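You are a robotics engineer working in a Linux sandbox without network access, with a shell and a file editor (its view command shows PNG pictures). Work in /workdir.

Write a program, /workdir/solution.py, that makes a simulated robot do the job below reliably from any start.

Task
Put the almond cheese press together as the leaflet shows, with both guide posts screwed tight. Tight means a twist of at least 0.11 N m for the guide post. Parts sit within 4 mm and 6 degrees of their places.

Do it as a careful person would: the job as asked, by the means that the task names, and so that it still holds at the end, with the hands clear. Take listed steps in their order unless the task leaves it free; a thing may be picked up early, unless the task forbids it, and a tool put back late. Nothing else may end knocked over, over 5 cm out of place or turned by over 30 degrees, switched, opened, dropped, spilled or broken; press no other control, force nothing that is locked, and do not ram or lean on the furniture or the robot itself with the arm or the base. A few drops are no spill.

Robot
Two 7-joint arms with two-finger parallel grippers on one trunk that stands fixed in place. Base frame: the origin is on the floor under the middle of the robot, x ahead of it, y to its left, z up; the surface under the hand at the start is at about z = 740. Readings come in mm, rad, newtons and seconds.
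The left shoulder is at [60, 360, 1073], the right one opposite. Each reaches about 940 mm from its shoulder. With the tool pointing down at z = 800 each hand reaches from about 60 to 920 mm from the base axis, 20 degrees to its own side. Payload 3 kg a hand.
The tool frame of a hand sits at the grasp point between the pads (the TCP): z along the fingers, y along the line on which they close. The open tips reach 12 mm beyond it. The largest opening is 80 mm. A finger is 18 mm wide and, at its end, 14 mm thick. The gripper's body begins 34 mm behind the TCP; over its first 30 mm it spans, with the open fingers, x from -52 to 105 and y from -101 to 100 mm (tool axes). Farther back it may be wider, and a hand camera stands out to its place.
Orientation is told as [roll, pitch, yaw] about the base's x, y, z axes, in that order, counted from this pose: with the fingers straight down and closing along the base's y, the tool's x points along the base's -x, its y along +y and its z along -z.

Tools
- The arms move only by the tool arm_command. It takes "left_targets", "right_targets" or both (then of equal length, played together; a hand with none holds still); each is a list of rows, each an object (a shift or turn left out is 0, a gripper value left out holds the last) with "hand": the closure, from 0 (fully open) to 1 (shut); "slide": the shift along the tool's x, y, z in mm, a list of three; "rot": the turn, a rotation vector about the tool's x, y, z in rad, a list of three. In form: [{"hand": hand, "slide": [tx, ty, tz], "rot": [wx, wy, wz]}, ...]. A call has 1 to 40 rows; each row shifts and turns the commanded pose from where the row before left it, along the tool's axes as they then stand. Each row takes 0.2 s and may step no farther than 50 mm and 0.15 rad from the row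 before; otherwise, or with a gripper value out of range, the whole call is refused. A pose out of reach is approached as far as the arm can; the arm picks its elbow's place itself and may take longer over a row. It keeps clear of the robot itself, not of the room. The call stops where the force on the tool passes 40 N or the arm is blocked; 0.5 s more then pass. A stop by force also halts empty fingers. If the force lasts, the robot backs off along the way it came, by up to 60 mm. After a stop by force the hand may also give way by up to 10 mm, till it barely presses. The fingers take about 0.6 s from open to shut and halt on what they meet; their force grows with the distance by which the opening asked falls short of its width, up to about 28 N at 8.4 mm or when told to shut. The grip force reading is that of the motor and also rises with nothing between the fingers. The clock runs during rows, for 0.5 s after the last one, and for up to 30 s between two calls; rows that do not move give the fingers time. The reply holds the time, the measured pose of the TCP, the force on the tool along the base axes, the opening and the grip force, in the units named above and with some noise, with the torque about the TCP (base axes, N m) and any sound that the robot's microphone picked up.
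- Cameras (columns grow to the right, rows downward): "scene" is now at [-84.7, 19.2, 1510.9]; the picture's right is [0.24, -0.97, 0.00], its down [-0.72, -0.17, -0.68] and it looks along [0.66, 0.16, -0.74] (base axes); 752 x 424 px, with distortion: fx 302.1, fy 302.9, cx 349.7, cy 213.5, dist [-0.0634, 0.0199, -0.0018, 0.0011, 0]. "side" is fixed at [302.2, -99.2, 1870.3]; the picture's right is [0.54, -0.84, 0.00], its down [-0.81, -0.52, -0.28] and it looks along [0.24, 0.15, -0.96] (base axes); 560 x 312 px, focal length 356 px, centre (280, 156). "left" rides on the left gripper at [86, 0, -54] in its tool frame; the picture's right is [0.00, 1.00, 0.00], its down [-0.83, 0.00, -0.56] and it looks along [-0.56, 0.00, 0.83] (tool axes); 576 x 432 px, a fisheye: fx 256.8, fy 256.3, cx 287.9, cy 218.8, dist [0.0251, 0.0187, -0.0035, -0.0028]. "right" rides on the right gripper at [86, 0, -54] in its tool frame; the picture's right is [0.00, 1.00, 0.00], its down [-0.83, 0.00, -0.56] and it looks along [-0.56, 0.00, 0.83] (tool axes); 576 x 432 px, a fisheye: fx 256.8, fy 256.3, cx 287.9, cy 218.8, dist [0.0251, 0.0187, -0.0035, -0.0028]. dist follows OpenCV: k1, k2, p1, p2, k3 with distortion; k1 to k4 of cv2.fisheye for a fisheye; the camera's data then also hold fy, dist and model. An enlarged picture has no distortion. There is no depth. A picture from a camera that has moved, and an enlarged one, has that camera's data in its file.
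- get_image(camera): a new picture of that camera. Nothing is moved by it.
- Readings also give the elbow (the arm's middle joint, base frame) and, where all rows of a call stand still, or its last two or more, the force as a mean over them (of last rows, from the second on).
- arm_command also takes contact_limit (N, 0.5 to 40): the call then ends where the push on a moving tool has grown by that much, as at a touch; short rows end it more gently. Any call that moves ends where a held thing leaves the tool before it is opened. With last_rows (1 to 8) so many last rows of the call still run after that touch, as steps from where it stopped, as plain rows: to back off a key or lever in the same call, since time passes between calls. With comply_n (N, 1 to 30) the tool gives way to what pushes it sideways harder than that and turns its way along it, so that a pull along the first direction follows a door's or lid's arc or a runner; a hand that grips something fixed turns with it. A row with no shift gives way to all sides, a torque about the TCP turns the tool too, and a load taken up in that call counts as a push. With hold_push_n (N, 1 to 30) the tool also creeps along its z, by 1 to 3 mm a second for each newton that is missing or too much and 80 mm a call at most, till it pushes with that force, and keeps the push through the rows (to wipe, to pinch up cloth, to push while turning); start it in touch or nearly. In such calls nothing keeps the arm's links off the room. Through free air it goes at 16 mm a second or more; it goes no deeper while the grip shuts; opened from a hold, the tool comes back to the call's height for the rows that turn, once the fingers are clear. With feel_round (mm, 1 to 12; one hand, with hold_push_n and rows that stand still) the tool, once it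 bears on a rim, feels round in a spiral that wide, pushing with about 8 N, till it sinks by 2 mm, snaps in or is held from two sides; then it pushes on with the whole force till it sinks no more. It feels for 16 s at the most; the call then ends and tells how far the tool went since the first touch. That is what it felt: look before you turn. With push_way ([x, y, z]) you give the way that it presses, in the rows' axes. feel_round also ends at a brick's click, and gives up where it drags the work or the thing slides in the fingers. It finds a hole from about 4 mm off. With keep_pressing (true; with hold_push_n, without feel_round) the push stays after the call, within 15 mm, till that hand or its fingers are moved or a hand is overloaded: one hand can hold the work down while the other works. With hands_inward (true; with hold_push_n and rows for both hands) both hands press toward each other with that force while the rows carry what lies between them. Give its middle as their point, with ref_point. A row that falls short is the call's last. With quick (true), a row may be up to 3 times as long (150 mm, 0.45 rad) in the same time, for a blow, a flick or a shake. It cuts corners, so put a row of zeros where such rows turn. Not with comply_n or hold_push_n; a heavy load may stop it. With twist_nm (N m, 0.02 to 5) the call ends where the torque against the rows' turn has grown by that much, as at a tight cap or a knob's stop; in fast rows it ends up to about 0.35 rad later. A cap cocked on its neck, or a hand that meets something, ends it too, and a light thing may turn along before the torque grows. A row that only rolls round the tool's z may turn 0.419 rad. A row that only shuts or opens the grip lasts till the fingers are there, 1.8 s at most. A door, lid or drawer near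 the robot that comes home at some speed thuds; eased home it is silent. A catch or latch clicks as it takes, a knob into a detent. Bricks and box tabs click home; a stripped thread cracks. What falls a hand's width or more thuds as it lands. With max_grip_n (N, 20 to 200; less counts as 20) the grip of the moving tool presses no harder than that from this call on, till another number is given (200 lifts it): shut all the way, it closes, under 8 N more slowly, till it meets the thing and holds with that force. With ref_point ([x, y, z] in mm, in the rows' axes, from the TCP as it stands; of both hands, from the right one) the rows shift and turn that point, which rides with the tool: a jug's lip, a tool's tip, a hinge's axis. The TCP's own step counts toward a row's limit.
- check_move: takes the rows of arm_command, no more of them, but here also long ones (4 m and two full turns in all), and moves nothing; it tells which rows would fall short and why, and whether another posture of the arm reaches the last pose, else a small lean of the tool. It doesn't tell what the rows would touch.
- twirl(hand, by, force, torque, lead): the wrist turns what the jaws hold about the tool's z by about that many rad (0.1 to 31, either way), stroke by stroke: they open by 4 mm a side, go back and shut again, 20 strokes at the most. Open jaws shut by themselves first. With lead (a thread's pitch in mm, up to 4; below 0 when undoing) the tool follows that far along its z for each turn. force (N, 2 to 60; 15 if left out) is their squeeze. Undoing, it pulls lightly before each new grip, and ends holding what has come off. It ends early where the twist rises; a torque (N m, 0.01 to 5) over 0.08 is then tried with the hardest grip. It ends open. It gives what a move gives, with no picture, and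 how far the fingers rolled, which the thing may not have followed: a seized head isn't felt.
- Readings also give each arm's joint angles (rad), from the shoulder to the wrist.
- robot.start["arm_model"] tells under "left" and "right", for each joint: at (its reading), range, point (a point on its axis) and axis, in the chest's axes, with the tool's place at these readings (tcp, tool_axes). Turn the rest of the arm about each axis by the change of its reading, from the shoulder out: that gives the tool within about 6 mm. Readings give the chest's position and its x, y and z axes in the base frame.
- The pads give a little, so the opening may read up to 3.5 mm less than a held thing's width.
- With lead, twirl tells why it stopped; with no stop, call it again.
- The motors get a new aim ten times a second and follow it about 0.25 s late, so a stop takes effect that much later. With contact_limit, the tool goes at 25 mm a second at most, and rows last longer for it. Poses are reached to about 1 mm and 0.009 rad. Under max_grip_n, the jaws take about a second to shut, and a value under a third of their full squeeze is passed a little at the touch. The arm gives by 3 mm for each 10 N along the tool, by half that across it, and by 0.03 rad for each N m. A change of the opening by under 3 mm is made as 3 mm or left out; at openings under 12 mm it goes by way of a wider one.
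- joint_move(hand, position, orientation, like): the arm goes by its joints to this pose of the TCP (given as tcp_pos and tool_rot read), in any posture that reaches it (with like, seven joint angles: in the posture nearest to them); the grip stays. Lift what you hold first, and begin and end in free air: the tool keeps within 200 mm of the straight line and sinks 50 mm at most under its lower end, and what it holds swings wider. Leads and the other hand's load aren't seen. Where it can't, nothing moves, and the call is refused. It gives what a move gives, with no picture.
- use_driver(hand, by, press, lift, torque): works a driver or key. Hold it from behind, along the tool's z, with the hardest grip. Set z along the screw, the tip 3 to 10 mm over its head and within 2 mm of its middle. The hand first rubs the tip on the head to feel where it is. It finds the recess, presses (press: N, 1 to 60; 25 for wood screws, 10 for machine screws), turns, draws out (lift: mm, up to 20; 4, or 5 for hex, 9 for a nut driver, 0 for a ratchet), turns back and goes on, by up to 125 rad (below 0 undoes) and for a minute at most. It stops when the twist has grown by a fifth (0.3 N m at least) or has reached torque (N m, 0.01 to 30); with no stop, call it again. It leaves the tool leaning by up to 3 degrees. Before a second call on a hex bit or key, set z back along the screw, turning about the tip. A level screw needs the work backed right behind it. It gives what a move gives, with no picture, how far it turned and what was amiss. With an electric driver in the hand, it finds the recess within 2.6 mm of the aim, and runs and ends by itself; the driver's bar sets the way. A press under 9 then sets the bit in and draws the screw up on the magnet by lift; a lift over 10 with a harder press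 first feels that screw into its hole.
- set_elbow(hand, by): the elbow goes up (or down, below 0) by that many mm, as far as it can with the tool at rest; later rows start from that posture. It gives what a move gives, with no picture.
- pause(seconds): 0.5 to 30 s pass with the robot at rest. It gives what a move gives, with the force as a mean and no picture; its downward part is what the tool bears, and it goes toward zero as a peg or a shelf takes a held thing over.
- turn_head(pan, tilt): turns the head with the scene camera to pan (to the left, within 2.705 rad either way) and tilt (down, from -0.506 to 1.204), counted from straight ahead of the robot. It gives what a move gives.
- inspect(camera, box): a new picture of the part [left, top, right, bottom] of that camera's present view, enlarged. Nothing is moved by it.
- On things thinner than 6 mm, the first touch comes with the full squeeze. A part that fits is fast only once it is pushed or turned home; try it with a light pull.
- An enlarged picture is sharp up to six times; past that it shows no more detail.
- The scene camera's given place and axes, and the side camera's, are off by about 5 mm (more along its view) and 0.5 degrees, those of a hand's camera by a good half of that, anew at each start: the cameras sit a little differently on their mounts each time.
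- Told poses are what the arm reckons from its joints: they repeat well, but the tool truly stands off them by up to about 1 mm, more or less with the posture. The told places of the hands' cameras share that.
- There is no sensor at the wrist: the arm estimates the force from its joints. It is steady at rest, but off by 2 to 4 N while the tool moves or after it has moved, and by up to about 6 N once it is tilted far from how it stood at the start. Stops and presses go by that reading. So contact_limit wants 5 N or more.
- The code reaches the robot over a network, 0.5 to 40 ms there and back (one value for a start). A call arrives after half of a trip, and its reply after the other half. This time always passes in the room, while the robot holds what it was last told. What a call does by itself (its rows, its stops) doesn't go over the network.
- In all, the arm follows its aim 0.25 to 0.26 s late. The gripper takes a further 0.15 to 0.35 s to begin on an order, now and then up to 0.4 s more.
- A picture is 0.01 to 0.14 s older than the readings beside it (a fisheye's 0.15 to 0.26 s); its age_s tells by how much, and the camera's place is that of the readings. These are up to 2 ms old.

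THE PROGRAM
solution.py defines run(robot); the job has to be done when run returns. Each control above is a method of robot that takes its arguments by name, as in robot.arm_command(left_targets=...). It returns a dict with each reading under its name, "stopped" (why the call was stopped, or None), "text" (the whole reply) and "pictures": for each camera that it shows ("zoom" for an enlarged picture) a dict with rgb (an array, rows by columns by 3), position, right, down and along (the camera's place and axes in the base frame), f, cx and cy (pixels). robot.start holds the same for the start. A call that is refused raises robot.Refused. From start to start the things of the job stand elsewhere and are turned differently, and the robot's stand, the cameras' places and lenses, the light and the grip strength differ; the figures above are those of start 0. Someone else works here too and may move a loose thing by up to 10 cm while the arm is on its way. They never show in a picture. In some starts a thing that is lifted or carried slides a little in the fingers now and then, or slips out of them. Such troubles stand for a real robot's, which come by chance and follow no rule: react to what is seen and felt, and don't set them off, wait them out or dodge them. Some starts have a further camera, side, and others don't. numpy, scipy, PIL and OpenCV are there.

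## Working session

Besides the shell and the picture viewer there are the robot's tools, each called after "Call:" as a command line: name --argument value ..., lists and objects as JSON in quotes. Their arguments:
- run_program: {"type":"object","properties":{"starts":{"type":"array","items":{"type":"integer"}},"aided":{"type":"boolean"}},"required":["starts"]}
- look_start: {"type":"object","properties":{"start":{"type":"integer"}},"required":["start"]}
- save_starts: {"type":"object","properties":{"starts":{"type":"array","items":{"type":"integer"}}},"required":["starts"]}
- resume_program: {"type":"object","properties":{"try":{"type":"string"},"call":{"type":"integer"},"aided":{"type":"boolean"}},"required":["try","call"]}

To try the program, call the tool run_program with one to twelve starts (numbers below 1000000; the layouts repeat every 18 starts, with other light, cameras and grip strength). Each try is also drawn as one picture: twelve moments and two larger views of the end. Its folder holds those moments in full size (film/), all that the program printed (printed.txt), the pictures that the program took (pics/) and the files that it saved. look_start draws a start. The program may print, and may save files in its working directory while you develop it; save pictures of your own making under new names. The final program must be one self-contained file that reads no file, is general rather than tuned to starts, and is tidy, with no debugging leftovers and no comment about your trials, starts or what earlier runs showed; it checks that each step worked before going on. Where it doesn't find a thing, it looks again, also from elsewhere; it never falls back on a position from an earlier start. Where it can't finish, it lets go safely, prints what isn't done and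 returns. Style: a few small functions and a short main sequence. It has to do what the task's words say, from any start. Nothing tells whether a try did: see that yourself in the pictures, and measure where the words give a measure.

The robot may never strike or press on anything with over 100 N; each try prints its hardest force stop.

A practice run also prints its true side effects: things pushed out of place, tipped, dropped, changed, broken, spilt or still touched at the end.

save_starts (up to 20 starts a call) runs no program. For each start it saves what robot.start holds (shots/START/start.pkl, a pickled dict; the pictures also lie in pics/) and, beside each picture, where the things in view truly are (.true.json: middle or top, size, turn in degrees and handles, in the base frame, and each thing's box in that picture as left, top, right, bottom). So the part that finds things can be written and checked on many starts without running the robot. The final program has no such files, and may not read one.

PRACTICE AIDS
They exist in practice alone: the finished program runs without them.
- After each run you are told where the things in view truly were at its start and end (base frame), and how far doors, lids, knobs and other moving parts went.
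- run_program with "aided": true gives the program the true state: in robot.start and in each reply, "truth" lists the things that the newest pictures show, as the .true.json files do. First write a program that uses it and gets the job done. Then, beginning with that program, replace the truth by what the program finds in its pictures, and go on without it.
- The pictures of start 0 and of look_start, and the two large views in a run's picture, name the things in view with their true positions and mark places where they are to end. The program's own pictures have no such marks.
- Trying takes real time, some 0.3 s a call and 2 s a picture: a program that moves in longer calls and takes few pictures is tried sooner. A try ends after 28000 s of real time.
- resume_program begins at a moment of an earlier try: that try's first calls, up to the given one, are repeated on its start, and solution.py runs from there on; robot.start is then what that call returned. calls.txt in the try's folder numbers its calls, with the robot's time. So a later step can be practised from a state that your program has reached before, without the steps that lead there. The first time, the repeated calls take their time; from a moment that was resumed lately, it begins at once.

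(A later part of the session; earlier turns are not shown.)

View /workdir/pics/m.png

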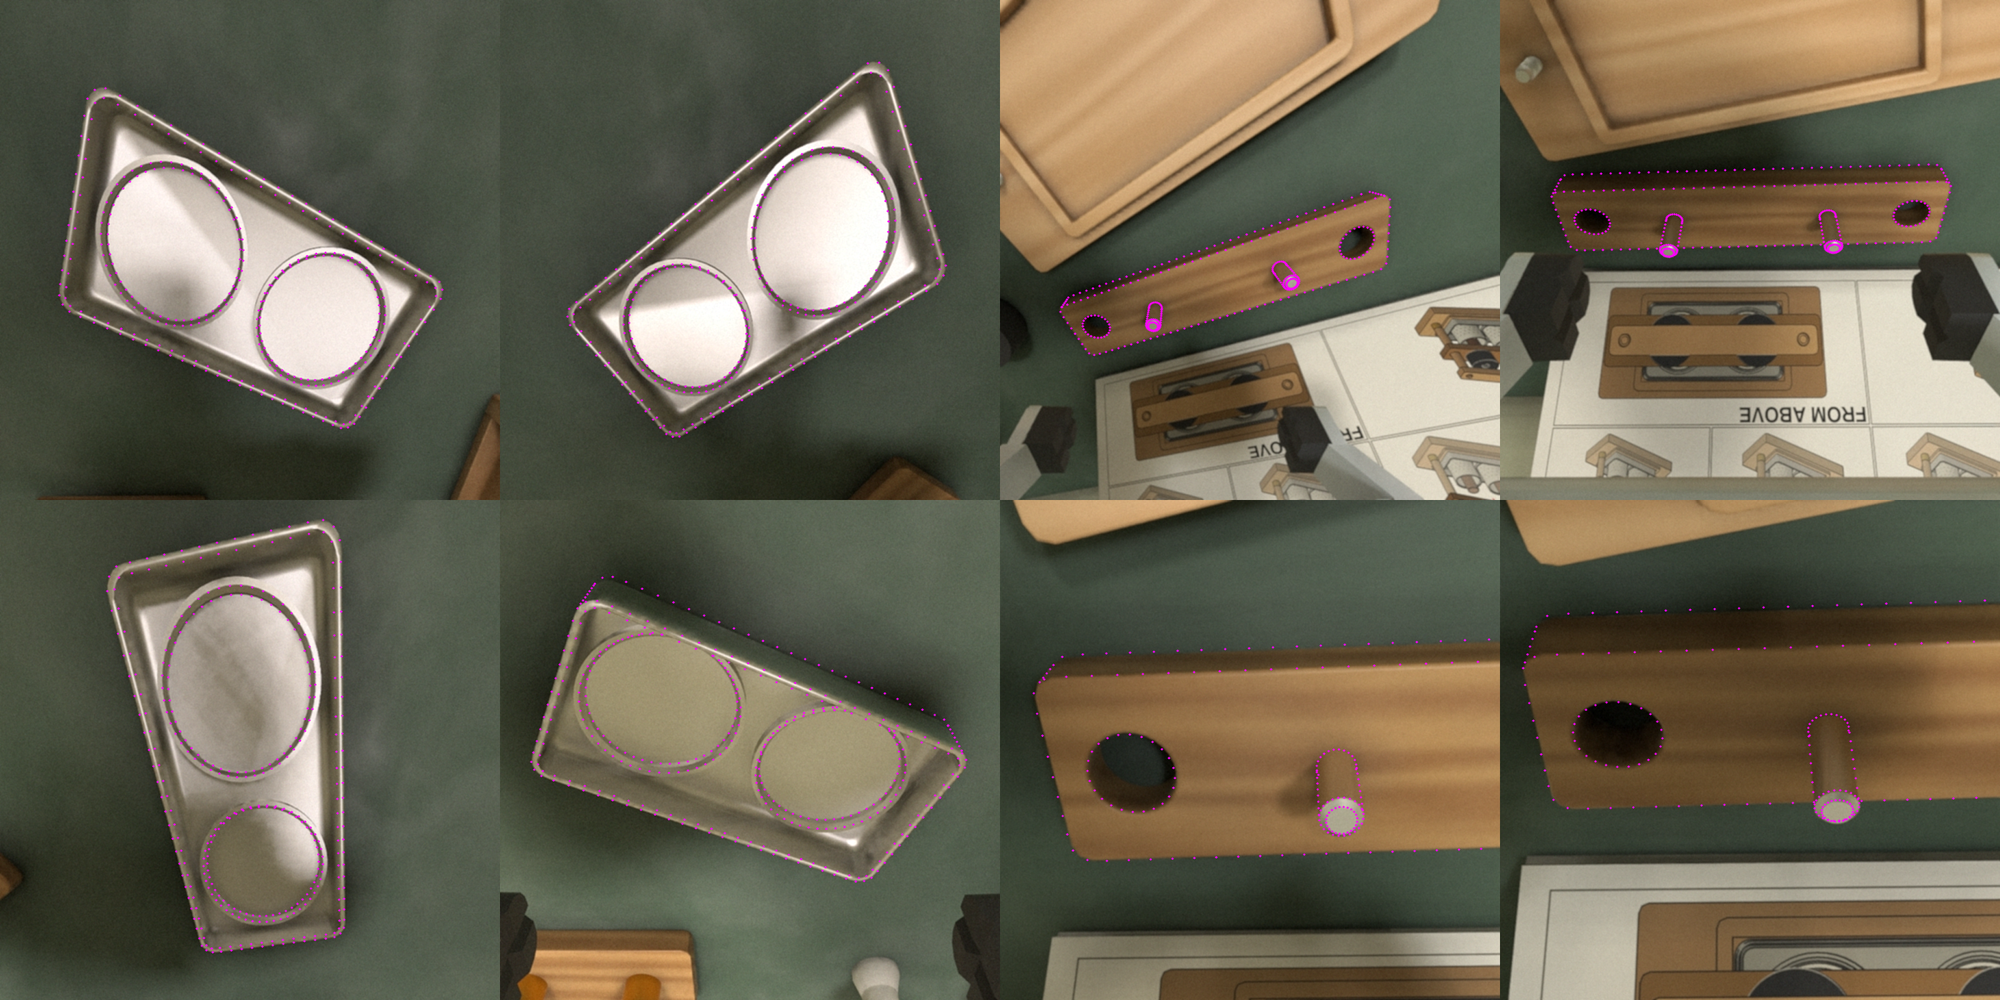

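```bash
cd /workdir; grep -A4 "contact_limit" runs/008_start1/log.txt | grep -v "^--" | grep -v ">" | cut -c1-250 | sed 's/^ *//' | sed -n '18,75p'
```

```text
TEXT fingers rolled: 18.675 / strokes: 7
#110 t264 arm_c l 20 {'contact_limit': 7} [685.0, 428.6, 898.1] [0.0, 0.002, -0.614] F [1.4, -0.4, -1.4] w 34.0 0.0 
TEXT left joints allow a turn about the tool's z of: [3.491, -3.316]
#111 t266 arm_c l 1  [685.0, 428.6, 898.1] [0.002, 0.002, -0.614] F [1.4, -0.4, -1.5] w 19.1 41.2 
TEXT left joints allow a turn about the tool's z of: [3.491, -3.316]
#112 t267 arm_c l 4  [684.4, 428.5, 927.2] [0.0, 0.002, -0.614] F [0.9, -0.9, -2.2] w 19.1 40.9 
#125 t277 arm_c l 7 {'contact_limit': 7} [645.3, 222.5, 915.5] [0.003, 0.005, -0.964] F [0.7, -0.2, -2.2] w 19.1 41.3 stopped in row 7 (left hand): the force on the tool changed by as much as was asked; the commanded pose now lies on the row's li
TEXT left joints allow a turn about the tool's z of: [3.491, -3.316] / stopped in row 7 (left hand): the force on the tool changed by as much as was asked; the commanded pose now lies on the row's line, as far along as the tool got
#126 t339 twirl l 0 {'hand': 'left', 'by': 30, 'force': 20, 'torque': 0.2, 'lead': 1.25} [643.5, 222.7, 912.8] [-0.01, -0.011, 2.174] F [1.5, -0.1, -1.8] w 31.5 0.0 
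TEXT fingers rolled: 18.85 / strokes: 7
#141 t398 arm_c l 20 {'contact_limit': 7} [454.1, 340.2, 762.2] [0.003, 0.002, -0.003] F [1.0, -0.8, -0.9] w 15.3 0.1 
TEXT left joints allow a turn about the tool's z of: [4.538, -2.793]
#142 t400 arm_c l 1  [454.3, 340.1, 762.2] [0.002, 0.009, -0.004] F [1.4, -0.2, -2.0] w 2.7 40.9 
TEXT left joints allow a turn about the tool's z of: [4.538, -2.793]
#143 t401 arm_c l 4  [454.0, 339.8, 791.8] [0.002, 0.011, -0.004] F [0.4, -1.3, -4.0] w 2.7 41.0 
#160 t418 arm_c l 5 {'contact_limit': 7} [614.2, 115.9, 788.3] [0.01, 0.007, -1.484] F [2.6, -1.1, 1.6] w 2.7 41.0 
TEXT left joints allow a turn about the tool's z of: [3.142, -3.665]
#161 t420 arm_c l 1  [614.0, 115.9, 788.2] [0.007, 0.007, -1.483] F [3.0, -1.5, -1.5] w 14.7 0.0 
TEXT left joints allow a turn about the tool's z of: [3.142, -3.665]
#175 t436 arm_c l 21 {'contact_limit': 7} [606.5, -77.9, 781.2] [-0.002, -0.005, -1.302] F [1.1, -1.2, -0.8] w 71.6 0.0 
TEXT left joints allow a turn about the tool's z of: [3.491, -3.142]
#176 t438 arm_c l 1  [606.8, -78.1, 782.3] [-0.002, -0.005, -1.302] F [1.1, -1.5, 1.7] w 57.3 41.1 
TEXT left joints allow a turn about the tool's z of: [3.491, -3.142]
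#177 t439 arm_c l 4  [606.2, -77.5, 811.2] [-0.002, -0.005, -1.302] F [-0.4, -0.7, -2.2] w 57.3 40.4 
#193 t454 arm_c l 11 {'contact_limit': 7} [646.7, 160.9, 812.8] [-0.014, -0.021, -0.946] F [0.4, 0.4, -0.9] w 57.3 41.1 stopped in row 11 (left hand): the force on the tool changed by as much as was asked; the commanded pose now lies on the row's
TEXT left joints allow a turn about the tool's z of: [3.665, -3.316] / stopped in row 11 (left hand): the force on the tool changed by as much as was asked; the commanded pose now lies on the row's line, as far along as the tool got
#194 t455 arm_c l 1  [646.6, 160.9, 812.7] [-0.014, -0.021, -0.946] F [0.1, 0.3, -1.4] w 72.5 0.0 
TEXT left joints allow a turn about the tool's z of: [3.665, -3.316]
#206 t475 arm_c r 20 {'contact_limit': 7} [438.7, -93.7, 781.5] [0.002, 0.0, 1.313] F [-0.7, -0.3, 0.8] w 72.0 0.1 
TEXT right joints allow a turn about the tool's z of: [3.491, -3.665]
#207 t477 arm_c r 1  [438.8, -93.8, 781.5] [0.0, 0.0, 1.305] F [-0.8, -0.3, 0.3] w 57.3 41.4 
TEXT right joints allow a turn about the tool's z of: [3.491, -3.665]
#208 t478 arm_c r 4  [438.7, -94.1, 811.4] [0.0, 0.002, 1.305] F [0.1, 0.4, -0.9] w 57.3 41.4 
#222 t492 arm_c r 11 {'contact_limit': 7} [654.5, 85.0, 811.5] [0.002, -0.007, 1.131] F [-0.3, 3.4, 0.6] w 57.3 41.2 stopped in row 11 (right hand): the force on the tool changed by as much as was asked; the commanded pose now lies on the row's l
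TEXT right joints allow a turn about the tool's z of: [2.793, -3.491] / stopped in row 11 (right hand): the force on the tool changed by as much as was asked; the commanded pose now lies on the row's line, as far along as the tool got
#223 t493 arm_c r 1  [654.8, 84.0, 811.6] [-0.002, 0.0, 1.131] F [-0.5, 0.5, 0.1] w 72.5 0.1 
TEXT right joints allow a turn about the tool's z of: [2.793, -3.491]
#235 t507 arm_c r 20 {'contact_limit': 7} [702.5, -224.2, 807.4] [-0.003, -0.002, 1.047] F [0.7, 0.1, 2.0] w 38.4 0.0 
TEXT right joints allow a turn about the tool's z of: [3.316, -3.316]
#236 t509 arm_c r 1  [702.5, -224.2, 807.5] [-0.003, -0.002, 1.047] F [0.5, 0.1, 2.3] w 23.1 41.5 
TEXT right joints allow a turn about the tool's z of: [3.316, -3.316]
#237 t510 arm_c r 4  [702.4, -223.6, 837.5] [-0.003, -0.002, 1.047] F [0.6, -0.4, -1.4] w 23.1 41.1 
#254 t530 arm_c r 21 {'contact_limit': 7} [649.3, 160.3, 841.8] [0.003, -0.03, 2.442] F [-0.5, -0.6, 4.8] w 23.1 41.3 
TEXT right joints allow a turn about the tool's z of: [3.84, -2.094]
#255 t531 arm_c r 1  [649.3, 160.3, 841.9] [0.003, -0.028, 2.442] F [0.1, 0.0, 0.4] w 38.0 0.1 
TEXT right joints allow a turn about the tool's z of: [3.84, -2.094]
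#271 t553 arm_c r 21 {'contact_limit': 7} [926.4, -191.2, 809.1] [-0.005, 0.754, -2.885] F [-0.9, -0.8, 2.2] w 38.0 0.2 
TEXT right joints allow a turn about the tool's z of: [5.76, -0.873]
#272 t554 arm_c r 1  [926.4, -192.4, 808.9] [-0.006, 0.747, -2.885] F [-0.9, -0.4, 1.7] w 22.9 41.2 
TEXT right joints allow a turn about the tool's z of: [5.76, -0.873]
#273 t555 arm_c r 4  [926.1, -192.3, 838.6] [-0.007, 0.747, -2.885] F [-0.8, -1.0, -0.2] w 22.9 40.9 
#281 t565 arm_c r 9 {'contact_limit': 7} [550.9, -100.4, 808.9] [0.002, 0.745, 2.089] F [-1.5, 0.8, 3.3] w 22.9 40.9 
TEXT right joints allow a turn about the tool's z of: [4.014, -2.967]
#282 t566 arm_c r 1  [550.9, -100.5, 808.9] [0.002, 0.745, 2.089] F [-1.8, 0.9, 2.6] w 37.8 0.1 
TEXT right joints allow a turn about the tool's z of: [4.014, -2.967]
#294 t579 arm_c r 20 {'contact_limit': 7} [550.4, -98.7, 807.7] [-0.002, -0.004, 1.309] F [-1.3, 0.5, 1.4] w 37.8 0.2 
TEXT right joints allow a turn about the tool's z of: [3.491, -3.491]
#295 t580 arm_c r 1  [550.4, -98.7, 807.7] [-0.002, -0.004, 1.309] F [-1.2, 0.6, 1.7] w 23.1 40.6 
```

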